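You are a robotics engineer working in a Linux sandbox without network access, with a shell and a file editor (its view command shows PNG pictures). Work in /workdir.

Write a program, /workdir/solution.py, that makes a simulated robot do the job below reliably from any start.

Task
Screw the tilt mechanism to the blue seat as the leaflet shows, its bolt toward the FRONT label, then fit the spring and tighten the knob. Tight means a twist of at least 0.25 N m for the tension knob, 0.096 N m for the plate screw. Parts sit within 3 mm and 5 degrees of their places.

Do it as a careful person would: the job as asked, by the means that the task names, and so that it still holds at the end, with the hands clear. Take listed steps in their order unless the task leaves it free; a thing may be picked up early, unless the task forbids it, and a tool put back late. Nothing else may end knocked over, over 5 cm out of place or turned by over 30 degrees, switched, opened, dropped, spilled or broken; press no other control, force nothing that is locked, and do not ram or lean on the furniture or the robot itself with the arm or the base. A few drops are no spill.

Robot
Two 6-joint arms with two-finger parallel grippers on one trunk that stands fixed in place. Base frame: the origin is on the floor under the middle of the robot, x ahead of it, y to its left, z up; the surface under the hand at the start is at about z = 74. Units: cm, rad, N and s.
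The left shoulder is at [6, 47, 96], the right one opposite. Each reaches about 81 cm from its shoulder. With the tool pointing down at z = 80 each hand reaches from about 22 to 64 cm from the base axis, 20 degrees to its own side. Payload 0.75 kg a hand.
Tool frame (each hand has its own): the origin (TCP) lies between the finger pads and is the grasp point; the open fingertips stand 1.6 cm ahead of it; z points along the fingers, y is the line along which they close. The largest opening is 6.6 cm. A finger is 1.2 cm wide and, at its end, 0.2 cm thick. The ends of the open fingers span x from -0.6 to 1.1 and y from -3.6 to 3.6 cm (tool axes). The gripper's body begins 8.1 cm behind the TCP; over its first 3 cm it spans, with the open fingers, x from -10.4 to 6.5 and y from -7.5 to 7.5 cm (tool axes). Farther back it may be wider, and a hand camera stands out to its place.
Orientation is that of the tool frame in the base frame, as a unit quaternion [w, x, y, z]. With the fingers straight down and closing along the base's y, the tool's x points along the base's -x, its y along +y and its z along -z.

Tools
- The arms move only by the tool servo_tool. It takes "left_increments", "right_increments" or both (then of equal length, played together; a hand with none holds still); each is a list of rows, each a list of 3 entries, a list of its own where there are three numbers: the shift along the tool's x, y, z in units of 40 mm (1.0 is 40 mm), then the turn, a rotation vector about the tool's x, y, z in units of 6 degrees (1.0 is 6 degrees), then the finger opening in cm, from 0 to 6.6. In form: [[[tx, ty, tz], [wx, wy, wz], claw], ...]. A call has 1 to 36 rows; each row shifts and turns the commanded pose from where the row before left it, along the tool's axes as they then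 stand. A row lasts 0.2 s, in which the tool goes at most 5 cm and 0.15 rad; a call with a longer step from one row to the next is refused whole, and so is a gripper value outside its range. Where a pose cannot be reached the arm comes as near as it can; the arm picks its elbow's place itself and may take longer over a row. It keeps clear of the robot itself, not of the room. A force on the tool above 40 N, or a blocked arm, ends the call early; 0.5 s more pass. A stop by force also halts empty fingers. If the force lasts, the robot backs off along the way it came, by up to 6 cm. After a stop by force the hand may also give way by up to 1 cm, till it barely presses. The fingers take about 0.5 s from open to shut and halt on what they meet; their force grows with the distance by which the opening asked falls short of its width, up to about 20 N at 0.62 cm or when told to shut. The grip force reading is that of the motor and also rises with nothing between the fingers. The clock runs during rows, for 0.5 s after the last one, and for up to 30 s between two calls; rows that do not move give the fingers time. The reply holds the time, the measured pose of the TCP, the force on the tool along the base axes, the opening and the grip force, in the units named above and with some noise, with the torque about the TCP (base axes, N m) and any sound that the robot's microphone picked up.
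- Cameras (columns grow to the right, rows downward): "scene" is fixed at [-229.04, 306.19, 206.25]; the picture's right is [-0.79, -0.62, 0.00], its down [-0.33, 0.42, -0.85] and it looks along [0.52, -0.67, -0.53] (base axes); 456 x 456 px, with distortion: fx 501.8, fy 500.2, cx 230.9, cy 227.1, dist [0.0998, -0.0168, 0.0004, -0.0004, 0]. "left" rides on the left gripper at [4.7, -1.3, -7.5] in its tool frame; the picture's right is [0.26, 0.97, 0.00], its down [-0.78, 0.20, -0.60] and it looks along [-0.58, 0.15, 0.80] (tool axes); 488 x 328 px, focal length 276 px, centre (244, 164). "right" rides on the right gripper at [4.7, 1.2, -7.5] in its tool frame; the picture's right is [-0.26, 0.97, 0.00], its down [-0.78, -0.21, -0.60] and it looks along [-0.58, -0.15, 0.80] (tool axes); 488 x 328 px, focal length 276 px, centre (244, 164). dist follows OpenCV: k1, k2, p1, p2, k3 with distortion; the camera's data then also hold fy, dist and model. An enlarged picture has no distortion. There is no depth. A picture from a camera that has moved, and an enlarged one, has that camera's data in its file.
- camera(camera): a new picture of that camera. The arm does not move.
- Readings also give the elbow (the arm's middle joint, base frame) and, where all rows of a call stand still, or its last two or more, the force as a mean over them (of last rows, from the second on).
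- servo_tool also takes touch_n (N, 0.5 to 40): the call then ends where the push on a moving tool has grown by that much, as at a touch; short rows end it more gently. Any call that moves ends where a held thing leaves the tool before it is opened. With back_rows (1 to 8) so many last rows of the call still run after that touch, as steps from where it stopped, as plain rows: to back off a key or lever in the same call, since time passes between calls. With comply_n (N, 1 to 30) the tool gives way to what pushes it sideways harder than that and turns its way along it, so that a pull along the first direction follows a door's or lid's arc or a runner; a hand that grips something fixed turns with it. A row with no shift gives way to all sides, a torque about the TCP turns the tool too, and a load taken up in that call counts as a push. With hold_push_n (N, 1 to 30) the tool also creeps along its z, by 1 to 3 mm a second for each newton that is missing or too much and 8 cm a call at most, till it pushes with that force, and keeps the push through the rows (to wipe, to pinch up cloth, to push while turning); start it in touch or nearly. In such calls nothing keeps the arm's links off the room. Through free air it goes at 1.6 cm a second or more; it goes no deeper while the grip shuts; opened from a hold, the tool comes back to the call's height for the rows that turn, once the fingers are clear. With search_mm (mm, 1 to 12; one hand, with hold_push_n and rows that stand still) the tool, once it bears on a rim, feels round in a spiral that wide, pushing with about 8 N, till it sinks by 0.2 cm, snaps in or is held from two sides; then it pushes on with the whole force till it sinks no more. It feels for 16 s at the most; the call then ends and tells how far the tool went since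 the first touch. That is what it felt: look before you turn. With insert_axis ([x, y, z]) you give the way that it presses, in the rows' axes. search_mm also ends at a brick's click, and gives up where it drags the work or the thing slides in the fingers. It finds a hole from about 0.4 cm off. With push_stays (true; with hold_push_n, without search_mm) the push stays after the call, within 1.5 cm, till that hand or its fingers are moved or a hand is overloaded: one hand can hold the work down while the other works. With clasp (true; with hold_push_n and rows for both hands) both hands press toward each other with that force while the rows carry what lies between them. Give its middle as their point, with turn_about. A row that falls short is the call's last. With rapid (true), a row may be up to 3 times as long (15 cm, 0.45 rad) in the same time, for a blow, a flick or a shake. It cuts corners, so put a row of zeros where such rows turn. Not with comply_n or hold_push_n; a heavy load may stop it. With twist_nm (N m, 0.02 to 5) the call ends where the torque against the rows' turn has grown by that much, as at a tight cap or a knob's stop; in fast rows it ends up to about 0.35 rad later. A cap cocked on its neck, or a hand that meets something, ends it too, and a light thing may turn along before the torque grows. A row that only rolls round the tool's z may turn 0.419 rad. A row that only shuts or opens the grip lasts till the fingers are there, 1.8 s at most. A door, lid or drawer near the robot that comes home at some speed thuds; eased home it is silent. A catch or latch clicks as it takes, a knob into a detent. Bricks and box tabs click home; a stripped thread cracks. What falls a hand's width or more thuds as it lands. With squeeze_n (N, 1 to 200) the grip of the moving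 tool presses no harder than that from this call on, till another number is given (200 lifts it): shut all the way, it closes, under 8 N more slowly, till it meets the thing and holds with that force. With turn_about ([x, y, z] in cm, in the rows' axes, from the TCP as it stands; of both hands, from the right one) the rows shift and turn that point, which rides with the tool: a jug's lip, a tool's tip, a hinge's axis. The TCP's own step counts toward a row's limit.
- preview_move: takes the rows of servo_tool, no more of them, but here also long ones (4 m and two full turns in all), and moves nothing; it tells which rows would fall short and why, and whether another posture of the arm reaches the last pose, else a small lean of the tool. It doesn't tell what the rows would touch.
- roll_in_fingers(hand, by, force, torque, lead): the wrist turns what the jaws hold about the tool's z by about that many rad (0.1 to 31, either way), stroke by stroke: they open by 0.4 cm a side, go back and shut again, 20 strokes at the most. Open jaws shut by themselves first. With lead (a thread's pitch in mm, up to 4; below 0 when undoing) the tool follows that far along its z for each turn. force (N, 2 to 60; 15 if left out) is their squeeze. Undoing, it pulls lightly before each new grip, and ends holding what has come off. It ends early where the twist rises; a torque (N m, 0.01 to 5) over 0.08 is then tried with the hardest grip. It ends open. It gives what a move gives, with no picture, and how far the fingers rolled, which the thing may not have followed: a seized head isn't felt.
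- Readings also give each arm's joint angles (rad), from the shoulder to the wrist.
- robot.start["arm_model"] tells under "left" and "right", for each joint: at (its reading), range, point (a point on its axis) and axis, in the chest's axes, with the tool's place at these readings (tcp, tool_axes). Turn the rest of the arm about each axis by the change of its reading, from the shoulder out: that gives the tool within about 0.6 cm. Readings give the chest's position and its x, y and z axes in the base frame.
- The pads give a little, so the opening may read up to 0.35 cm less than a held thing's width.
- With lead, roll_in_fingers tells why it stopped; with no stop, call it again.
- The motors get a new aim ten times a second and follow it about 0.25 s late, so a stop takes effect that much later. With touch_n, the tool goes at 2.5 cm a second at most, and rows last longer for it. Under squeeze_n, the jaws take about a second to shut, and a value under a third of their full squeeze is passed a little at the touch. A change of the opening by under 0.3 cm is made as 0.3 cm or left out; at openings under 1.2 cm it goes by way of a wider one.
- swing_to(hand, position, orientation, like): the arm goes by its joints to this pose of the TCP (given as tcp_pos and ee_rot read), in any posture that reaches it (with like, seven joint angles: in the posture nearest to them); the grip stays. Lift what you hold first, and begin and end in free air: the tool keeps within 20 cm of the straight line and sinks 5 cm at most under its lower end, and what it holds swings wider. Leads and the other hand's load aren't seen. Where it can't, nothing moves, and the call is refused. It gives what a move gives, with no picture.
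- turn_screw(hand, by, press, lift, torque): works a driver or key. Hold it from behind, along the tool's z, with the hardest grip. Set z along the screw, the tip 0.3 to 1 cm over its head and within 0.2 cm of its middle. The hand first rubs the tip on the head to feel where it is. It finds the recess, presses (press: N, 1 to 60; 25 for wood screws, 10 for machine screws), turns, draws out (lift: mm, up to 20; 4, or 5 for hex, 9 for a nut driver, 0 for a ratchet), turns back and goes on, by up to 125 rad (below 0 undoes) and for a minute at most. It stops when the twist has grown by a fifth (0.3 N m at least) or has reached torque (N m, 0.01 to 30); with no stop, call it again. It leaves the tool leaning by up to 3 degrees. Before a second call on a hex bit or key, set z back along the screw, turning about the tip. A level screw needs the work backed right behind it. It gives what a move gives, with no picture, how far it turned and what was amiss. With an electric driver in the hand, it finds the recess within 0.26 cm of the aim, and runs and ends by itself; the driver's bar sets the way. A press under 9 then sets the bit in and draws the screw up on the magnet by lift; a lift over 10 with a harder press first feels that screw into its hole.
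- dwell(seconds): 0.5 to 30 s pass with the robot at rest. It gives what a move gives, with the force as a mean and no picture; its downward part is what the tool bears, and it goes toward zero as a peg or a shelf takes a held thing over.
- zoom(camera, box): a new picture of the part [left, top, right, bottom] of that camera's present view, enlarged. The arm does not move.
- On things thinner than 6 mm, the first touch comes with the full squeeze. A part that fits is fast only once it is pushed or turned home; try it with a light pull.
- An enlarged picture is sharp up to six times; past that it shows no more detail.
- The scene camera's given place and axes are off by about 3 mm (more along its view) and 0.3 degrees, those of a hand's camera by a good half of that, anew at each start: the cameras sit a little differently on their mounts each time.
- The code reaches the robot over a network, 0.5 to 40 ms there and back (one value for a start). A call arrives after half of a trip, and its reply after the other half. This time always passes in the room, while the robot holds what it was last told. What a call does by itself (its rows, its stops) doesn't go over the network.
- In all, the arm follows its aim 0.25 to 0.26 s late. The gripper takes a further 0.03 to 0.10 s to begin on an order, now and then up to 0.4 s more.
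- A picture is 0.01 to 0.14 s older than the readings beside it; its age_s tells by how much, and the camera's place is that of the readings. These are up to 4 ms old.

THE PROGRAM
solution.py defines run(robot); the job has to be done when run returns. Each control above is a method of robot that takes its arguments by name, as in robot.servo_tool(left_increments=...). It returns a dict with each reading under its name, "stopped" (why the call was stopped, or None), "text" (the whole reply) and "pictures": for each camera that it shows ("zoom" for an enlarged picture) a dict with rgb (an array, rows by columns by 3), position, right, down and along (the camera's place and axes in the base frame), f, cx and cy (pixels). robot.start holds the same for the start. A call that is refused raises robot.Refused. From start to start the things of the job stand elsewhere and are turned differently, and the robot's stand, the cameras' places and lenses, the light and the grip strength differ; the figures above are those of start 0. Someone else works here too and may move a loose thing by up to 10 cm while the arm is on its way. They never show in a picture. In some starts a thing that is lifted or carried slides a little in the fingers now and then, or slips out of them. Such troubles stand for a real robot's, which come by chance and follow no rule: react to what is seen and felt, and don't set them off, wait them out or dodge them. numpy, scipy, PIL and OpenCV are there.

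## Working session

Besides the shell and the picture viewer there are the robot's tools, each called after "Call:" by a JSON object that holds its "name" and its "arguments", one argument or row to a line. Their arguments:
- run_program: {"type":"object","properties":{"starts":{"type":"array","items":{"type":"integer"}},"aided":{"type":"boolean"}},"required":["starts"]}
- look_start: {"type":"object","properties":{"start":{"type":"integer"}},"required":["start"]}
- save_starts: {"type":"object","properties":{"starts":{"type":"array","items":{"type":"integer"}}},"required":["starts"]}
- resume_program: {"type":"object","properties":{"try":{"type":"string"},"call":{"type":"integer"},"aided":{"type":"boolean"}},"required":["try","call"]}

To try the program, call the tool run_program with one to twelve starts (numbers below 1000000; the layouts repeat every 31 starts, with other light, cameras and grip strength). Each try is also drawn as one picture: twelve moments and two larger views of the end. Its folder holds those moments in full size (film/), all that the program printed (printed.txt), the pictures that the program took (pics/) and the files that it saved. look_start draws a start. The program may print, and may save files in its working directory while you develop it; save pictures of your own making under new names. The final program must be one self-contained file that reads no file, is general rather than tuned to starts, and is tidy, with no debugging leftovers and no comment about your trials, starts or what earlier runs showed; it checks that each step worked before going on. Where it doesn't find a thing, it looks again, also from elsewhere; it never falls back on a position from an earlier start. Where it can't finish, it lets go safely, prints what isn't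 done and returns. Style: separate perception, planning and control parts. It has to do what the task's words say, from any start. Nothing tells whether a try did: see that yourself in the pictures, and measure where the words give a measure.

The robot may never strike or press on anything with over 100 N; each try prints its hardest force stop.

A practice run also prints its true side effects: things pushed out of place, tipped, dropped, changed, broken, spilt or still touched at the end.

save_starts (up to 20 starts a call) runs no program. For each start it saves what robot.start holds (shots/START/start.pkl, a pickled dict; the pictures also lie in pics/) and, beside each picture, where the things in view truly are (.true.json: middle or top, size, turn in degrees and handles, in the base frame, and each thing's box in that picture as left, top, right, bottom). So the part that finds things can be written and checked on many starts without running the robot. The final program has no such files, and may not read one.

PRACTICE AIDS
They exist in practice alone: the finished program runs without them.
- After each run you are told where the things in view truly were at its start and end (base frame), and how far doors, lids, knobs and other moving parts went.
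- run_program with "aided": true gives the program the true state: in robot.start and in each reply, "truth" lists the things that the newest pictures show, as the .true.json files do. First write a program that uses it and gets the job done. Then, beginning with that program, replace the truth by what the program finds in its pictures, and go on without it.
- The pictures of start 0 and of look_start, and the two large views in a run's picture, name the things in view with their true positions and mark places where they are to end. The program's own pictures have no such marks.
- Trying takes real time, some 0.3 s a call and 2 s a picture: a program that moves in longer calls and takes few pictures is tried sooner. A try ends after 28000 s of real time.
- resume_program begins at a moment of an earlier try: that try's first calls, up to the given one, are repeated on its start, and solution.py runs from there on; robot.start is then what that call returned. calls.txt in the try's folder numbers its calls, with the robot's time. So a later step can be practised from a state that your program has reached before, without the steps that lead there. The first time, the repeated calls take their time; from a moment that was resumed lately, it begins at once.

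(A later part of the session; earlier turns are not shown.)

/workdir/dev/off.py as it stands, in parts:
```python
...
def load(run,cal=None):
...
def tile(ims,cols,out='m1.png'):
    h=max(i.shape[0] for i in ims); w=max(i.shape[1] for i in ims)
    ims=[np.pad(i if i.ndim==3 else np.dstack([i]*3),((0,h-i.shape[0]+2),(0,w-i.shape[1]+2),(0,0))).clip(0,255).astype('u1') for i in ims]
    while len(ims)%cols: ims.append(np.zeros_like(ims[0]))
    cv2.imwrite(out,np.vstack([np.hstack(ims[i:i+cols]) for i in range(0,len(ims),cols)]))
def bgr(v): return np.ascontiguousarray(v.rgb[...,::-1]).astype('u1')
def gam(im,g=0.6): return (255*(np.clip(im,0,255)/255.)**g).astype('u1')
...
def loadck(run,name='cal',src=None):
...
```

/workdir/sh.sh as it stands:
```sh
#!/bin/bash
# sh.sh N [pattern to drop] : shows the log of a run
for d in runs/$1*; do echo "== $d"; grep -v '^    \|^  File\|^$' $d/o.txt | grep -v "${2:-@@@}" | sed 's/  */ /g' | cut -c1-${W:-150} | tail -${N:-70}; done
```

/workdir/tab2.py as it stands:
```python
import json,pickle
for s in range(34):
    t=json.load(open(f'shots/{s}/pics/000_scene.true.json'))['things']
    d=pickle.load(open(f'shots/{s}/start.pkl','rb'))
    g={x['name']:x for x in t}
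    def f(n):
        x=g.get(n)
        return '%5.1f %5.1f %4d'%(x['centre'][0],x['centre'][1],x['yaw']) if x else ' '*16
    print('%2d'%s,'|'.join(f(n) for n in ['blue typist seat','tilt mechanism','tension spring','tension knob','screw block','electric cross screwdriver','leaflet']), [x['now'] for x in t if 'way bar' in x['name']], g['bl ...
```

View /workdir/start0/pics/000_scene.png

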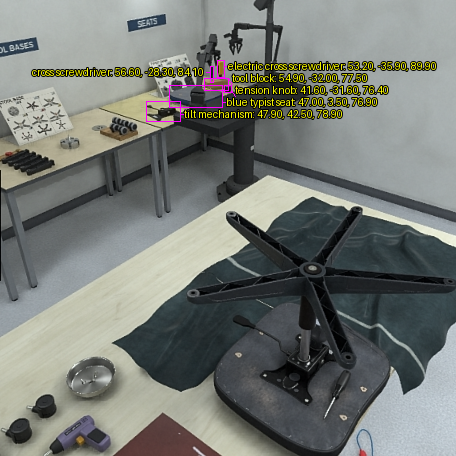

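```bash
cd /workdir && python tab2.py | head -50; cat t22.py t31.py dev/off.py; grep -l -i "driver" dev/e*.py; ls runs | tail -30
```

```text
 0  47.0   3.5  -90| 47.9  42.5 -103|                | 41.6 -31.6  -64| 32.9 -28.9  -84| 53.2 -35.9 -114|                 [0.5] [36.0, 38.0, 5.8] set()
 1  60.9   6.3  -92| 54.2  43.3  -78| 52.6 -24.7 -123| 51.4 -33.5  -80| 42.2 -23.7  -80| 63.4 -35.3  -79|                 [0.5] [36.0, 38.0, 5.8] set()
 2  52.2   5.0   93| 53.1  44.4  -20| 49.4 -20.3  -72| 43.7 -30.5  -48| 33.9 -26.8  -93| 63.5 -34.6  -89|                 [0.5] [36.0, 38.0, 5.8] set()
 3  56.9   4.7  -90| 55.3  44.5    8| 57.0 -18.2  -67| 61.0 -26.9  -73| 44.3 -28.6  -88| 74.5 -33.5  -72|                 [0.5] [36.0, 38.0, 5.8] set()
 4  45.4   1.0  -89| 43.5  37.0  -83| 40.5 -26.6  -73| 39.0 -35.8  -82| 26.7 -27.7  -78| 50.1 -34.8 -127|                 [0.5] [36.0, 38.0, 5.8] set()
 5  46.4   5.0  -91| 47.5  38.5  -96| 47.2 -16.9   78| 35.9 -35.6  -99|                | 56.6 -32.3  -98|                 [0.5] [36.0, 38.0, 5.8] set()
 6  50.8   4.8  -89| 52.9  41.7  -98| 50.5 -23.8 -104| 47.9 -33.3 -115| 34.1 -24.3  -91| 65.2 -31.0  -61|                 [0.5] [36.0, 38.0, 5.8] set()
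 7  50.7   5.0  -94| 47.8  43.4 -103| 47.3 -17.9   22| 43.3 -29.0  -97| 31.8 -23.6 -107| 57.8 -32.0 -103|                 [0.5] [36.0, 38.0, 5.8] set()
 8  41.3  -1.5  -93| 46.1  38.0  -72| 37.7 -23.9  -92| 37.1 -34.1   41| 26.6 -33.6  -78| 46.6 -41.3  -93| 77.0   3.8  -94 [0.5] [36.0, 38.0, 5.8] set()
 9  49.0   4.3  -95| 42.6  39.8  -93| 40.1 -22.6  -92| 42.0 -35.6  -94| 29.9 -27.0  -88| 52.8 -34.0 -103|                 [0.5] [36.0, 38.0, 5.8] set()
10  52.8   0.0  -90| 58.6  37.8  -89| 48.1 -24.0  -89| 46.4 -35.4  -99| 36.2 -28.0 -103| 57.8 -36.0 -125|                 [0.5] [36.0, 38.0, 5.8] set()
11  42.5   0.9  -89| 42.6  37.6  -80| 42.8 -20.6  -96| 37.1 -38.1  -93| 28.0 -33.2  -94| 57.9 -33.7  -93| 74.9 -12.3  -92 [0.5] [36.0, 38.0, 5.8] set()
12  46.4   2.3  -92| 45.5  37.2  -86| 38.7 -21.8  -93| 39.8 -32.4 -102| 31.3 -29.7  -83| 56.1 -34.7  -72|                 [0.5] [36.0, 38.0, 5.8] set()
13  52.8   0.7  -86| 55.2  38.3 -101| 50.5 -31.0 -112| 46.8 -38.8  -57| 37.0 -31.5 -104| 65.4 -35.1  -80|                 [0.5] [36.0, 38.0, 5.8] set()
14  52.8   2.0  -89| 50.5  40.3  -94| 40.7 -20.5  111| 45.9 -32.6  -81| 34.1 -25.8  -91| 59.2 -32.2  -89|                 [0.5] [36.0, 38.0, 5.8] set()
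15  48.5   3.4  -94| 43.2  41.1  -79| 38.9 -25.4   91| 42.7 -35.9  -84| 33.2 -29.0  -93| 56.0 -34.9 -100|                 [0.5] [36.0, 38.0, 5.8] set()
16  42.4   4.2  -95| 42.3  39.7  -94| 33.5 -25.5  109| 35.3 -36.0  -17|                | 49.0 -36.8  -98|                 [0.5] [36.0, 38.0, 5.8] set()
17  50.3   4.7  -85| 45.1  42.1  -95| 46.4 -26.5  -86| 47.3 -36.1  -67|                | 58.0 -34.4 -102|                 [0.5] [36.0, 38.0, 5.8] set()
18  49.4   6.2  -92| 48.1  43.6  -94| 41.7 -19.0 -112| 38.3 -33.2   80| 29.8 -27.2  -83| 53.3 -31.6 -118|                 [0.5] [36.0, 38.0, 5.8] set()
19  57.7   4.4  -85| 64.0  40.3  -82| 50.5 -25.8  -64| 60.6 -25.2 -128| 43.4 -31.8  -83| 72.4 -33.2 -115|                 [0.5] [36.0, 38.0, 5.8] set()
20  46.1  -0.4  -92| 48.2  37.9  -73| 41.1 -27.0 -112| 40.8 -36.1  -89| 32.1 -29.2  -72| 53.0 -35.6 -126|                 [0.5] [36.0, 38.0, 5.8] set()
21  47.7   3.7  -94| 46.6  40.4  -85| 51.2 -21.6  -99| 42.3 -28.3   -7| 31.2 -29.2  -82| 63.5 -31.7 -110|                 [0.5] [36.0, 38.0, 5.8] set()
22  42.8  -1.5  -96| 48.8  36.5 -111| 32.2 -26.6 -133| 33.2 -36.2 -166| 25.2 -31.5  -93| 45.9 -40.2 -122|                 [0.5] [36.0, 38.0, 5.8] set()
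23  48.7   3.2  -90| 54.5  40.8  -94|                | 42.3 -36.6  123| 30.8 -26.0 -101| 67.3 -31.3  -62|                 [0.5] [36.0, 38.0, 5.8] set()
24  47.9   5.2  -86| 51.3  41.7  -92| 41.0 -24.4 -107| 39.1 -34.5   20| 30.7 -30.4  -92| 51.7 -34.3 -106|                 [0.5] [36.0, 38.0, 5.8] set()
25  57.1   0.2  -90| 57.8  36.0  -85|                | 48.7 -38.1  103| 35.4 -27.7  -81| 60.7 -38.0 -105|                 [0.5] [36.0, 38.0, 5.8] set()
26  47.7   3.4  -90| 43.6  42.2  -75|                | 41.3 -33.3  -97| 32.7 -29.3  -80| 60.0 -33.7 -123|                 [0.5] [36.0, 38.0, 5.8] set()
27  52.5   4.2  -89| 51.3  40.2 -100| 38.8 -18.0  -86|                | 37.1 -30.0  -74| 64.2 -33.7 -112|                 [0.5] [36.0, 38.0, 5.8] set()
28  41.7   5.9  -88| 39.3  39.1  -93| 35.3 -19.9 -123| 38.9 -27.5  -76|                | 50.4 -29.6  -78| 75.6  12.6  -91 [0.5] [36.0, 38.0, 5.8] set()
29  57.8   6.2  -89| 62.6  42.6  -94| 48.7 -24.7  -83| 55.4 -28.6   82| 40.1 -30.7 -101| 69.7 -29.7 -112|                 [0.5] [36.0, 38.0, 5.8] set()
30  48.5   4.8  -96| 45.8  42.6  -96| 40.2 -22.1 -112| 45.4 -30.0 -149| 32.1 -25.8 -106| 57.8 -36.2  -81|                 [0.5] [36.0, 38.0, 5.8] set()
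31  47.0   3.5  -90| 47.9  42.5 -103| 50.9 -18.2 -159| 41.6 -31.6  -64| 32.8 -28.9  -84| 53.1 -35.9 -114|                 [0.5] [36.0, 38.0, 5.8] set()
32  60.9   6.4  -92| 54.2  43.3  -78| 52.6 -24.7 -123| 51.4 -33.5  -80| 42.2 -23.6  -80| 63.4 -35.2  -79|                 [0.5] [36.0, 38.0, 5.8] set()
33  52.2   5.0   93| 53.1  44.4  -20| 49.4 -20.3  -72| 43.7 -30.5  -48| 33.9 -26.8  -93| 63.5 -34.6  -89|                 [0.5] [36.0, 38.0, 5.8] set()
exec(open('dev/off.py').read())
import json
class FakeRobot:
    Refused=Exception
    def __init__(s,st): s.start=st
def layout(s):
    t=json.load(open(f'shots/{s}/pics/000_scene.true.json'))['things']; g={x['name']:x for x in t}
    B=Bench(FakeRobot(pickle.load(open(f'shots/{s}/start.pkl','rb'))))
    x=g['blue typist seat']; B.set_seat(Pose([*x['centre'][:2],Seat.TOP],rot_z(deg(x['yaw']))))
    x=g['tilt mechanism']; R=rot_z(deg(x['yaw'])); B.note(Mechanism,Pose(np.r_[x['centre'][:2],TABLE]-R@[0,5.3,0],R))
    return B,g
if __name__=='__main__':
  for s in range(31):
    B,g=layout(s); del B.obstacles['unseen on the left']
    M=MechanismStep(B)
    B.link.reading=dict(B.link.reading)
    try:
        grip,over,put=M.choose_grip(); lean=math.degrees(math.acos(-grip.R[2,2]))
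        h=B.left; h.body.load=np.c_[grip.inverse()(np.array(Mechanism.SPHERES)[:,:3]),np.array(Mechanism.SPHERES)[:,3]]; h.body.opening=5.6
        del B.obstacles[Mechanism.NAME]
        a=h.arm.solve((B.places[Mechanism]@grip).shifted(2.5*UP),over); t0=time.time()
        r=h.planner.route(a,put,True,('other arm',))
        print(s,B.seat.p[:2],'lean %.0f'%lean,over.round(2),put.round(2),r and len(r),r and [h.arm.tool(q).p.round().tolist() for q in r[1:-1]],'%.1fs'%(time.time()-t0))
    except Failure as f: print(s,B.seat.p[:2],f)
exec(open('t22.py').read().split("if __name__")[0])
for s in (8,4,0,10,2,3,25,1,19):
    B,g=layout(s); B.obstacles.pop('unseen on the left'); B.note(Mechanism,B.seat); M=MechanismStep(B); t0=time.time()
    print(s,B.seat.p[:2],[''.join('%s%.1f'%(p[1].name[0],p[0]) for p in M.pushers(B.seat(a),B.seat.R@w)) for a,w in Mechanism.PUSHES],'%.1f'%(time.time()-t0))
import glob,sys
for f_ in sorted(glob.glob('/workdir/src/[1-6]*.py')): exec(compile(open(f_).read(),f_,'exec'))
exec(open('/workdir/dev/rec2.py').read())
def load(run,cal=None):
    L=pickle.load(open(run+'/log.pkl','rb')); st=L[0][2]
    A={h:Arm(h,st) for h in ('left','right')}
    if cal:
        for h in A: A[h].calibrate(cal[h])
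    last=st; out={}; prev=st
    for i,(n,kw,o) in enumerate(L):
        if 'left_tcp_pos' in o and n not in ('camera','zoom'): prev=last; last=o
        if n in('camera','zoom') and kw['camera']!='scene':
            h=kw['camera']; pic=list(o['pictures'].values())[0]
            v=View(A[h],A[h].joints_of(last),last[h+'_finger_gap'],pic); v.reply=o; v.last=last; v.prev=prev; v.i=i; v.pic=pic; out[i]=v
    return out,L,A
def tri(obs):
    A=np.zeros((3,3)); b=np.zeros(3)
    for v,uv in obs:
        d=unit(v.rays(uv)); M=np.eye(3)-np.outer(d,d); A+=M; b+=M@v.pose.p
    P=np.linalg.solve(A,b); return P,[round(norm(v.project(P)-uv),1) for v,uv in obs]
def ortho(v,F,z,xr,yr,s=30):
    xs=np.arange(xr[0],xr[1],1/s); ys=np.arange(yr[1],yr[0],-1/s); X,Y=np.meshgrid(xs,ys)
    return v.sample(F(np.dstack([X,Y,np.full_like(X,z)])))[...,::-1].clip(0,255).astype('u1')
def tile(ims,cols,out='m1.png'):
    h=max(i.shape[0] for i in ims); w=max(i.shape[1] for i in ims)
    ims=[np.pad(i if i.ndim==3 else np.dstack([i]*3),((0,h-i.shape[0]+2),(0,w-i.shape[1]+2),(0,0))).clip(0,255).astype('u1') for i in ims]
    while len(ims)%cols: ims.append(np.zeros_like(ims[0]))
    cv2.imwrite(out,np.vstack([np.hstack(ims[i:i+cols]) for i in range(0,len(ims),cols)]))
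def bgr(v): return np.ascontiguousarray(v.rgb[...,::-1]).astype('u1')
def gam(im,g=0.6): return (255*(np.clip(im,0,255)/255.)**g).astype('u1')
def loadcal(run):
    c=pickle.load(open(run+'/cal.pkl','rb')); V,L,A=load(run,c); return V,L,A,Pose(*c['seat']),c['n']

class _RB:
    def __init__(s,st): s.start=st; s.base=0; s.Refused=Exception
def loadck(run,name='cal',src=None):
    L=pickle.load(open(run+'/log.pkl','rb')); J=restore(_RB(L[-1][2] if 'left_tcp_pos' in L[-1][2] else L[0][2]),open((src or run)+'/'+name+'.ck','rb').read())
    A={'left':J.left.arm,'right':J.right.arm}; last=L[0][2]; V={}
    base=0 if 'arm_model' in L[0][2] and L[0][2]['t']==0 else pickle.load(open((src or run)+'/'+name+'.ck','rb'))[0]
    for i,(n,kw,o) in enumerate(L):
        if 'left_tcp_pos' in o and n not in ('camera','zoom'): last=o
        if n in('camera','zoom') and kw['camera']!='scene':
            h=kw['camera']; oh='left' if h=='right' else 'right'; pic=list(o['pictures'].values())[0]
            b=Body(A[oh]); b.opening=last[oh+'_finger_gap']; c,r=b.spheres(A[oh].joints_of(last))
            v=View(A[h],A[h].joints_of(last),last[h+'_finger_gap'],pic,(c[0],r)); v.reply=o; v.last=last; v.i=i+base; V[i+base]=v
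    return J,V,{i+base:l for i,l in enumerate(L)}
def draw(v,outlines,pose,s=2):
    im=cv2.resize(gam(bgr(v),0.7),None,fx=s,fy=s,interpolation=cv2.INTER_CUBIC)
    for o in outlines:
        p=o.at(pose,v.pose.p); sh=v.shows(p.points,3,0.25)
        for uv,k in zip(v.project(p.points),sh):
            if abs(uv).max()<2000: cv2.circle(im,tuple((uv*s).astype(int).tolist()),1,(0,255,0) if k else (0,0,255),-1)
    return im
dev/e33.py
dev/e33a.py
dev/e33b.py
047_start8
048_start1
048_start2
048_start4
048_start8
049_start1
049_start2
049_start4
049_start8
050_start2
051_start8
052_start8
053_start1
054_start4
055_start8
056_start8
057_start4
058_start8
059_start4
060_start4
061_start4
062_start4
063_start4
064_start0
064_start1
064_start2
064_start3
064_start5
064_start6
065_start6
```

```bash
cd /workdir && grep -l -i "electric\|turn_screw" dev/*.py; for f in $(grep -l -i "electric\|turn_screw" dev/e*.py); do echo "=== $f"; wc -l $f; done; python - <<'P'
import json
for s in (0,):
    for t in json.load(open(f'shots/{s}/pics/000_scene.true.json'))['things']: print(t)
    for t in json.load(open(f'shots/{s}/pics/000_right.true.json'))['things']: print(t)
P
ls runs | head -60 | tr '\n' ' '
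```

```text
dev/e17.py
dev/e9.py
=== dev/e17.py
22 dev/e17.py
=== dev/e9.py
21 dev/e9.py
{'name': 'blue typist seat', 'centre': [47.0, 3.5, 76.9], 'size': [36.0, 38.0, 5.8], 'yaw': -90.0, 'tilt': 0, 'foot_top_z': [74.0, 79.8], 'box': [169, 85, 222, 107]}
{'name': 'tilt mechanism', 'centre': [47.9, 42.5, 78.9], 'size': [23.9, 28.4, 9.8], 'yaw': -103.0, 'tilt': 0, 'foot_top_z': [74.0, 83.8], 'box': [146, 101, 180, 121]}
{'name': 'tension knob', 'centre': [41.6, -31.6, 76.4], 'size': [5.4, 5.4, 4.8], 'yaw': -64.0, 'tilt': 0, 'foot_top_z': [74.0, 78.8], 'box': [224, 85, 231, 92]}
{'name': 'plate screw', 'centre': [33.4, -34.1, 76.2], 'size': [1.1, 1.1, 2.0], 'yaw': -84.0, 'tilt': 0, 'foot_top_z': [75.2, 77.2]}
{'name': 'electric cross screwdriver', 'centre': [53.2, -35.9, 89.9], 'size': [4.2, 4.2, 13.4], 'yaw': -114.0, 'tilt': 0, 'foot_top_z': [83.2, 96.6], 'box': [217, 60, 224, 77]}
{'name': 'way bar (green end pushed in: it drives in; red: o', 'centre': [52.7, -35.7, 84.8], 'moves': 'slides', 'axis': [-0.92, 0.4, -0.01], 'now': 0.5, 'shut_open': [-0.5, 0.5]}
{'name': 'cross screwdriver', 'centre': [56.6, -28.3, 84.1], 'size': [3.2, 2.8, 19.0], 'yaw': -114.0, 'tilt': 1, 'foot_top_z': [74.6, 93.6], 'box': [210, 66, 213, 82]}
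{'name': 'screw block', 'centre': [32.9, -28.9, 75.0], 'size': [15.0, 4.4, 2.0], 'yaw': -84.0, 'tilt': 0, 'foot_top_z': [74.0, 76.0]}
{'name': 'tool block', 'centre': [54.9, -32.0, 77.5], 'size': [19.0, 7.0, 7.0], 'yaw': -114.0, 'tilt': 0, 'foot_top_z': [74.0, 81.0], 'box': [204, 78, 228, 90]}
{'name': 'blue typist seat', 'centre': [47.0, 3.5, 76.9], 'size': [36.0, 38.0, 5.8], 'yaw': -90.0, 'tilt': 0, 'foot_top_z': [74.0, 79.8], 'box': [381, 0, 488, 82]}
{'name': 'tilt mechanism', 'centre': [47.9, 42.5, 78.9], 'size': [23.9, 28.4, 9.8], 'yaw': -103.0, 'tilt': 0, 'foot_top_z': [74.0, 83.8]}
{'name': 'tension knob', 'centre': [41.6, -31.6, 76.4], 'size': [5.4, 5.4, 4.8], 'yaw': -64.0, 'tilt': 0, 'foot_top_z': [74.0, 78.8], 'box': [236, 40, 278, 88]}
{'name': 'plate screw', 'centre': [33.4, -34.1, 76.2], 'size': [1.1, 1.1, 2.0], 'yaw': -84.0, 'tilt': 0, 'foot_top_z': [75.2, 77.2], 'box': [219, 0, 229, 6]}
{'name': 'electric cross screwdriver', 'centre': [53.2, -35.9, 89.9], 'size': [4.2, 4.2, 13.4], 'yaw': -114.0, 'tilt': 0, 'foot_top_z': [83.2, 96.6], 'box': [227, 161, 272, 254]}
{'name': 'way bar (green end pushed in: it drives in; red: o', 'centre': [52.7, -35.7, 84.8], 'moves': 'slides', 'axis': [-0.92, 0.4, -0.01], 'now': 0.5, 'shut_open': [-0.5, 0.5], 'box': [244, 153, 252, 167]}
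{'name': 'cross screwdriver', 'centre': [56.6, -28.3, 84.1], 'size': [3.2, 2.8, 19.0], 'yaw': -114.0, 'tilt': 1, 'foot_top_z': [74.6, 93.6], 'box': [291, 163, 325, 235]}
{'name': 'screw block', 'centre': [32.9, -28.9, 75.0], 'size': [15.0, 4.4, 2.0], 'yaw': -84.0, 'tilt': 0, 'foot_top_z': [74.0, 76.0], 'box': [205, 0, 281, 25]}
{'name': 'tool block', 'centre': [54.9, -32.0, 77.5], 'size': [19.0, 7.0, 7.0], 'yaw': -114.0, 'tilt': 0, 'foot_top_z': [74.0, 81.0], 'box': [205, 109, 338, 187]}
002_start1 004_start0 005_start0 006_start4 006_start8 007_start4 008_start4 009_start4 010_start4 011_start4 012_start4 013_start4 014_start4 014_start8 015_start4 015_start8 016_start8 017_start8 018_start8 019_start8 020_start8 021_start8 022_start8 023_start8 024_start8 025_start8 026_start8 027_start8 028_start8 029_start8 030_start8 031_start8 032_start8 033_start8 034_start8 035_start8 036_start8 037_start8 038_start8 039_start8 040_start8 041_start8 042_start8 043_start8 044_start8 045_start8 046_start4 046_start8 047_start1 047_start2 047_start3 047_start8 048_start1 048_start2 048_start4 048_start8 049_start1 049_start2 049_start4 049_start8 
```

```bash
cd /workdir && for n in 17 18 19 20 21 22 23 24 25; do echo "=== e$n"; cat dev/e$n.py; done | cut -c1-220 | head -230
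```

```text
=== e17
def go(H,pose,n=2):
    q=H.arm.solve(pose,H.q); assert q is not None,pose.p
    off=getattr(H,'off',np.zeros(6))
    for k in range(n):
        aim(H,q+off)
        if k<n-1: off=off+(q-H.q)
def run(robot):
    rb,link,L,R=setup(robot,8); R.opening=0
    S=np.array([25.95,-28.289,77.15]); tip=np.array([-0.27,-0.139,17.157])
    try:
        Rd=rot_z(deg(30))@DOWN
        L.line(L.pose.shifted([0,0,6]))
        jgo(L,viewpose(L,S+[0,0,2],leaning(deg(-85),deg(35)),27))
        go(R,Pose(S+[0,0,1]-Rd@tip,Rd),3); sayt(rb,R,tip)
        o=zoomat(L,S+[0,0,1],5); tr(o,'screw')
        o=zoomat(R,S+[0,0,1],3)
        for press in (5,8):
            o=link.call('turn_screw',hand='right',by=6,press=press,lift=15); sayt(rb,R,tip); print(o['text'][-400:])
            o=zoomat(L,S+[0,0,1],5); tr(o,'plate screw','shaft')
            go(R,Pose(S+[0,0,0.6]-Rd@tip,Rd),3)
    finally:
        rb.save()
=== e18
def run(robot):
    rb,link,L,R=setup(robot,8)
    try:
        T=np.array([77,3.8,88])
        L.line(L.pose.shifted([0,0,8]))
        jgo(L,viewpose(L,T,leaning(deg(-10),deg(35)),42))
        o=link.call('camera',camera='left')
        o=zoomat(L,T+[0,9,0],2.5);o=zoomat(L,T+[0,-9,0],2.5)
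    finally:
        rb.save()
=== e19
def run(robot):
    rb,link,L,R=setup(robot,8)
    seat=Pose([41.6,-1.4,79.8],rot_z(deg(-93)))
    try:
        L.line(L.pose.shifted([0,0,8])); jgo(L,Pose([25,25,105],DOWN))
        for k,(a,b) in enumerate([(1,-1),(1,1)]):
            h=seat([10.5*a,7.5*b,0]); print(h)
            for az,ln in ((50,-25),(50,20)):
                try: jgo(R,viewpose(R,h,leaning(deg(az),deg(ln)),15))
                except AssertionError: continue
                zoomat(R,h,5)
        S=np.array([25.95,-28.289,77.15])
        Rd=rot_z(deg(12+90))@DOWN
        jgo(R,Pose(S+[0,0,12],Rd))
        R.grip(2.4)
        go(R,Pose(S+[0,0,3],Rd),2); link.call('camera',camera='right'); zoomat(R,S,3)
    finally:
        rb.save()
=== e20
def run(robot):
    rb,link,L,R=setup(robot,8); R.opening=2.4
    try:
        S=np.array([25.95,-28.289,77.15]); Rd=rot_z(deg(12+90))@DOWN
        approach(R,Pose(S+[0,0,1.05],Rd),(0,0,1.6),within=0.06); say(rb,R); zoomat(R,S,3)
        R.grip(0,5); say(rb,R); zoomat(R,S,3)
        P=R.pose
        for dz in (0.2,0.5,1,2,4): step(R,P.shifted([0,0,dz]),way=UP)
        say(rb,R); o=zoomat(R,R.pose([0,0,2]),3); tr(o,'plate screw','block')
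        R.line(R.pose.shifted([0,0,6]))
        Rd=rot_z(deg(70))@DOWN
        jgo(R,Pose([33.5,-11.5,86],Rd))
        jgo(L,viewpose(L,[33.5,-11.5,82],leaning(deg(-60),deg(45)),25))
        o=zoomat(L,[33.5,-11.5,82],4); tr(o,'plate screw')
        o=zoomat(R,R.pose([0,0,3]),2.5); say(rb,R)
    finally:
        rb.save()
=== e21
def run(robot):
    rb,link,L,R=setup(robot,8); R.opening=0
    tip=np.array([0,0,2.93])
    try:
        Rd=rot_z(deg(70))@DOWN
        def look(tag):
            o=zoomat(L,[33.7,-11.5,80.5],6); t=[t for t in o['truth'] if 'plate screw' in t['name'] and t['centre'][1]>-20]
            print('      ',tag,[(x['centre'],x['tilt'],x['yaw']) for x in t],[(x['centre'],x['yaw']) for x in truth(o,'tilt mechanism')])
        for k,Hh in enumerate(([33.82,-11.65,80.05],[33.59,-11.43,80.05])):
            G=lambda dz: Pose(np.array(Hh)+[0,0,dz]-Rd@tip,Rd)
            if k==0: approach(R,G(2.0),tip,tries=3)
            approach(R,G(0.4),tip); zoomat(R,Hh,4)
            for dz in (0.15,0,-0.15,-0.3,-0.45,-0.6,-0.8):
                step(R,G(dz),tip,way=-UP); still(R); sayt(rb,R,tip,'dz %.2f'%dz)
                if R.gap<0.5: return
            look('in')
            step(R,G(0.4),tip,way=UP)
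    finally:
        rb.save()
=== e22
def run(robot):
    rb,link,L,R=setup(robot,8); R.opening=0
    tip=np.array([0,0,2.93])
    try:
        Rd=rot_z(deg(70))@DOWN
        R.centre=np.array([0,-6,-6,0,-1,0])*1e-3; R.band=BAND0
        def look(tag):
            o=zoomat(L,[33.7,-11.5,80.5],6); t=[t for t in o['truth'] if 'plate screw' in t['name'] and t['centre'][1]>-20]
            print('      ',tag,[{k:v for k,v in x.items() if k not in('name','box')} for x in t],[(x['centre'],x['yaw']) for x in truth(o,'tilt mechanism')])
        Hh=[33.6,-11.43,80.05]
        G=lambda dz: Pose(np.array(Hh)+[0,0,dz]-Rd@tip,Rd)
        for dz in (-0.9,-1.05,-1.2):
            step(R,G(dz),tip,way=-UP); still(R); sayt(rb,R,tip,'dz %.2f'%dz)
        look('in')
        step(R,R.pose)
        R.grip(2.0); look('free'); sayt(rb,R,tip)
        for k in range(5):
            o=link.call('roll_in_fingers',hand='right',by=12.5,lead=0.8,torque=0.12,force=20); sayt(rb,R,tip); look('rolled')
    finally:
        rb.save()
=== e23
def run(robot):
    rb,link,L,R=setup(robot,8); R.opening=2.0
    tip=np.array([0,0,2.93])
    try:
        Rd=rot_z(deg(70))@DOWN
        R.centre=np.array([0,-6,-6,0,-1,0])*1e-3; R.band=BAND0
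        def look(tag):
            o=zoomat(L,[33.7,-11.5,80.5],6); t=[t for t in o['truth'] if 'plate screw' in t['name'] and t['centre'][1]>-20]
            print('      ',tag,[(x['centre'],x['tilt'],x['yaw']) for x in t],[(x['centre'],x['yaw']) for x in truth(o,'tilt mechanism')],[x['now'] for x in o['truth'] if 'shaft' in x['name']])
        R.grip(0,5); P=R.pose
        for dz in (0.15,0.3,0.6,1.0,1.5):
            step(R,P.shifted([0,0,dz]),tip,way=UP); still(R); sayt(rb,R,tip,'up %.2f'%dz)
        look('out')
        for dz in (1.1,0.8,0.6,0.4,0.2,0,-0.15):
            step(R,P.shifted([0,0,dz]),tip,way=-UP); still(R); sayt(rb,R,tip,'down %.2f'%dz)
        look('in')
        step(R,R.pose); R.grip(2.0); R.line(R.pose.shifted([0,0,12])); R.grip(6.6); look('free')
        R.line(R.pose.shifted([-3,0,10]))
        D=np.array([46.9,-41.25,92]); Rg=leaning(deg(-3),deg(60)); g=Pose(D,Rg)
        jgo(R,Pose([33,-38,106],Rg)); R.line(g.shifted(-6*Rg[:,2])); approach(R,g.shifted(-5*Rg[:,2]),(0,0,0),way=Rg[:,2],tries=3)
        for d in (3,1,0): step(R,g.shifted(-d*Rg[:,2]))
        R.grip(0,5); say(rb,R,'grip'); tip=R.pose.inverse()(D*[1,1,0]+[0,0,74.6]); print(tip)
        P=R.pose
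        for dz in (0.5,1.5,3,6,10,13): step(R,P.shifted([0,0,dz]),way=UP)
        jgo(R,tipgo(R,tip,[33.6,-11.4,86],55)); 
        approach(R,tipgo(R,tip,[33.6,-11.4,83.2],55),tip,tries=3); sayt(rb,R,tip); zoomat(L,[33.6,-11.4,82],5)
        L.line(L.pose.shifted([7,0,0])); zoomat(L,[33.6,-11.4,82],5)
    finally:
        rb.save()
=== e24
def run(robot):
    rb,link,L,R=setup(robot,8); R.opening=0
    try:
        tip=np.array([14.864,0.044,8.732])
        R.centre=np.array([0,-9,-9,3,-8,0])*1e-3; R.band=BAND0
        def look(tag):
            o=zoomat(L,[33.7,-11.5,81],6); t=[t for t in o['truth'] if 'plate screw' in t['name'] and t['centre'][1]>-20]
            print('      ',tag,[(x['centre'],x['tilt'],x['yaw']) for x in t],[(x['centre'],x['yaw']) for x in truth(o,'tilt mechanism')],[(x['centre'],x['now']) for x in o['truth'] if 'shaft' in x['name']])
        R0=R.pose.R; S=np.array([33.59,-11.53,81.1]); G=lambda dz: Pose(S+[0,0,dz]-R0@tip,R0)
        approach(R,G(1.5),tip,tries=3); approach(R,G(0.35),tip); look('hover')
        for dz in (0.15,0,-0.15):
            step(R,G(dz),tip,way=-UP); still(R); sayt(rb,R,tip,'dz %.2f'%dz)
        look('seated')
        for k in range(14):
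            z=R.pose(tip)[2]-S[2]
            step(R,G(z-0.05),tip,[0,0,-min(2+2*k,7)],way=-UP); still(R,0.5); sayt(rb,R,tip,'press')
            if k%2==1: look('')
        z=R.pose(tip)[2]-S[2]
        for dz in (0,0.2,0.5,1.5): step(R,G(z+dz),tip,way=UP)
        look('done')
    finally:
        rb.save()
=== e25
def run(robot):
    rb,link,L,R=setup(robot,8)
    try:
        say(rb,L); say(rb,R)
        S=np.array([38.0,-23.8,76]); K=np.array([37.4,-34.0,76.4]); B=np.array([41.3,-6.9,87])
        jgo(R,viewpose(R,S,leaning(deg(40),deg(35)),20)); o=zoomat(R,S,3); tr(o,'spring','knob','mech')
        jgo(R,viewpose(R,K,leaning(deg(20),deg(35)),20)); o=zoomat(R,K,2.5)
        jgo(R,viewpose(R,S,leaning(deg(40),deg(0)),20)); o=zoomat(R,S,3); o=zoomat(R,K,2.5)
        R.line(R.pose.shifted([0,0,10]))
        jgo(R,viewpose(R,B,leaning(deg(60),deg(50)),25)); o=zoomat(R,B-[0,0,2],2); tr(o,'mech')
    finally:
        rb.save()
```

```bash
cd /workdir && cat dev/e35.py; python - <<'P'
exec(open('dev/off.py').read())
J,V,L=loadck('runs/064_start0','screws')
ks=[k for k in V if 274<k<=317]
print(ks)
tile([cv2.resize(gam(bgr(V[k]),0.8),None,fx=1,fy=1) for k in ks][:6],3,'m1.png')
P
```

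```text
def body(rb,J):
    J.obstacles['wall']=[Box([-50,-300,0],[300,-61,300])]
    res={}
    for h,pts in ((J.right,[((43,-6,85),0,0,(0,0,3)),((54,-4,85),27,0,(0,0,3)),((66,-5,86),46,0,(0,0,3)),((55,-6,88),73,180,(-14.5,0,4.4))]),(J.left,[((45,15,88),0,0,(0,0,3)),((66,16,90),38,0,(0,0,3)),((60,16,90),73,180,(-18,0,5.5))])):
        J.park(J.other(h))
        for p,lean,roll,tip in pts:
            p=np.array(p,float); tip=np.array(tip,float); d=p-h.arm.shoulder; R=leaning(math.atan2(d[1],d[0])+0.25,deg(lean),deg(roll))
            goal=Pose(p-R@tip,R); qs=h.arm.postures(goal,0.03)
            if not qs: print('no',p,lean); continue
            q=min(qs,key=lambda q:np.abs(q[3:]).sum())
            if h.planner.route(h.q,q) is None: print('no route',p,lean); continue
            h.travel(q)
            for v in 'ABCDABCD':
                n0=len(rb.log); a=h.approach(goal,tip,within=0.05,tries=5); n=len(rb.log)-n0; p0=h.pose(tip); out=[]
                q0=h.posture(goal); c0=h.command.copy(); qm=h.q.copy()
                lever=np.linalg.norm(h.arm.jacobian(q0,tip)[:3],axis=0)
                for dz in (0.5,1.0):
                    g=goal.shifted(-dz*UP); q1=h.posture(g); big=np.abs(q1-q0)*lever>0.08*dz
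                    if v=='A': h.step(g)
                    elif v=='B': h.aim(c0+q1-q0)
                    else:
                        c=np.where(big,c0+q1-q0,qm+h.offset(qm,0)-h.bias)
                        h.aim(c) if v=='C' else h.lead([h.command,c])
                    e=h.pose(tip)-p0+dz*UP; out.append(e); res.setdefault(v,[]).append(norm(e[:2]))
                print(h.name[0],lean,v,'n%d a%.2f'%(n,a),out[0].round(2),out[1].round(2),big*1)
    for v in res: print(v,np.round([np.mean(res[v][::2]),np.mean(res[v][1::2]),np.max(res[v][::2]),np.max(res[v])],3))
def run(robot): guarded(robot,body)
[279, 284, 288, 294, 301, 305, 308, 312, 316]
```

View /workdir/m1.png

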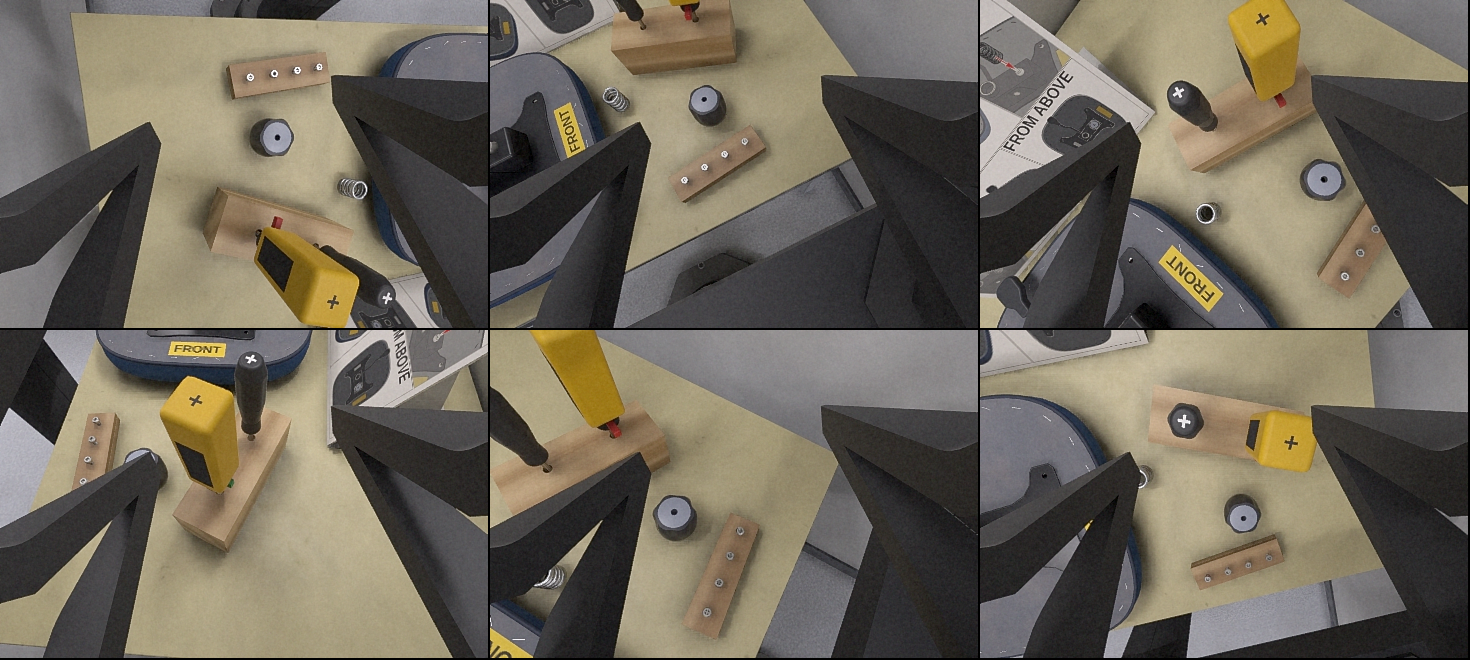

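```bash
cd /workdir && W=170 N=60 ./sh.sh 064_start2 'shove\|head 0\|residual\|plan \|pushed' | tail -45; grep -c sink runs/064_start*/o.txt; grep -c bring runs/064_start*/o.txt; tail -5 runs/064_start3/o.txt; tail -3 runs/064_start1/o.txt
```

```text
#151 lies [-0.339 -0.144 0.308] -0.008407968067063232
#189 MISS 6.2097661514385
#224 MISS 4.342612670393548
#264 MISS 1.7651994439424368
#299 MISS 1.2594371821419075
#343 MISS 0.475880052708508
#387 MISS 0.235233702851089
#430 MISS 0.18391420567744574
#462 MISS 0.5914264926866346
#511 MISS 0.18008652233826153
#512 checkpoint mech call 512 t 529.5 cpu 51
#538 checkpoint right call 538 t 564.3 cpu 56
#538 [ 0.1 0.5 99. 0.3] [ 1.9 0.1 0.9 99. ] 1 [0, 3, 2, 1]
#542 bring right 1 0.2113657710755566 [ 0. 0. -1.] [ 0. 0. -1.] 0.0
#553 at [-0.049 0.009 -0.03 ]
#554 gap 0.96 [-0.116 -0.031 -0.068]
#575 sink 1 hole-nut [ 0.004 -0.164] [-0.031 -0.005 0.554] [-0.009 0.012 -0.615]
#584 stands 1 [45.041 -5.77 81.1 ]
#586 bring left 0 0.9996622302494234 [ 0.321 -0.321 -0.891] [ 0.227 -0.393 -0.891] -0.45399049973954675
#600 at [-0.088 -0.012 0.001]
#601 gap 0.96 [-0.006 0.038 -0.105]
#622 sink 0 hole-nut [-0.065 -0.168] [0.022 0.008 0.583] [ 0.019 0.054 -0.649]
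#631 stands 0 [43.734 15.233 81.1 ]
#637 bring right 1 0.22303681566884592 [ 0. 0. -1.] [ 0. 0. -1.] 0.0
#650 at [-0.029 0.014 -0.008]
#651 gap 0.96 [-0.024 0.037 -0.036]
#672 sink 1 hole-nut [ 0.004 -0.164] [0.039 0.019 0.6 ] [-0.052 0.072 -0.747]
#680 stands 1 [45.021 -5.75 81.1 ]
#682 bring left 3 0.959669007180092 [ 0.321 -0.321 -0.891] [ 0.321 -0.321 -0.891] -0.45399049973954675
#696 at [-0.071 -0.055 -0.028]
#697 gap 0.96 [-0.009 -0.024 -0.078]
#715 sink 3 hole-nut [-0.068 -0.119] [-0.031 -0.03 0.603] [-0.021 0.072 -0.693]
#725 stands 3 [58.708 16.124 81.1 ]
#731 bring right 2 2.0465311668216266 [ 0.435 -0.435 -0.788] [ 0.435 0.435 -0.788] -0.6156614753256583
#743 at [ 0.061 0.105 -0.015]
#744 gap 0.96 [ 0.068 0.116 -0.025]
#767 sink 2 hole-nut [ 0.001 -0.115] [ 0.05 -0.021 0.621] [-0.098 0.018 -0.62 ]
#776 stands 2 [59.935 -4.899 81.1 ]
#780 bring right 1 0.22582122411089503 [ 0. 0. -1.] [ 0. 0. -1.] 0.0
#791 at [-0.027 0.004 -0.034]
#792 gap 0.96 [-0.065 -0.033 -0.092]
#812 sink 1 hole-nut [ 0.004 -0.164] [ 0.027 -0.021 0.638] [-0.129 0.023 -0.656]
#820 stands 1 [44.961 -5.73 81.1 ]
#821 checkpoint screws call 821 t 840.5 cpu 68
#821 real 664 s, 822 calls
runs/064_start0/o.txt:5
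runs/064_start1/o.txt:10
runs/064_start2/o.txt:6
runs/064_start3/o.txt:0
runs/064_start5/o.txt:5
runs/064_start6/o.txt:8
runs/064_start0/o.txt:5
runs/064_start1/o.txt:6
runs/064_start2/o.txt:6
runs/064_start3/o.txt:0
runs/064_start5/o.txt:5
runs/064_start6/o.txt:6
  File "solution.py", line 1044, in _check
    raise kind(f"{self.name} hand: {reply['stopped']}")
<run_path>.Bumped: right hand: stopped (right hand): the arm was blocked; the commanded pose is now the measured one

#273 real 251 s, 274 calls
<run_path>.Failure: a screw is out of reach

#851 real 693 s, 852 calls
```

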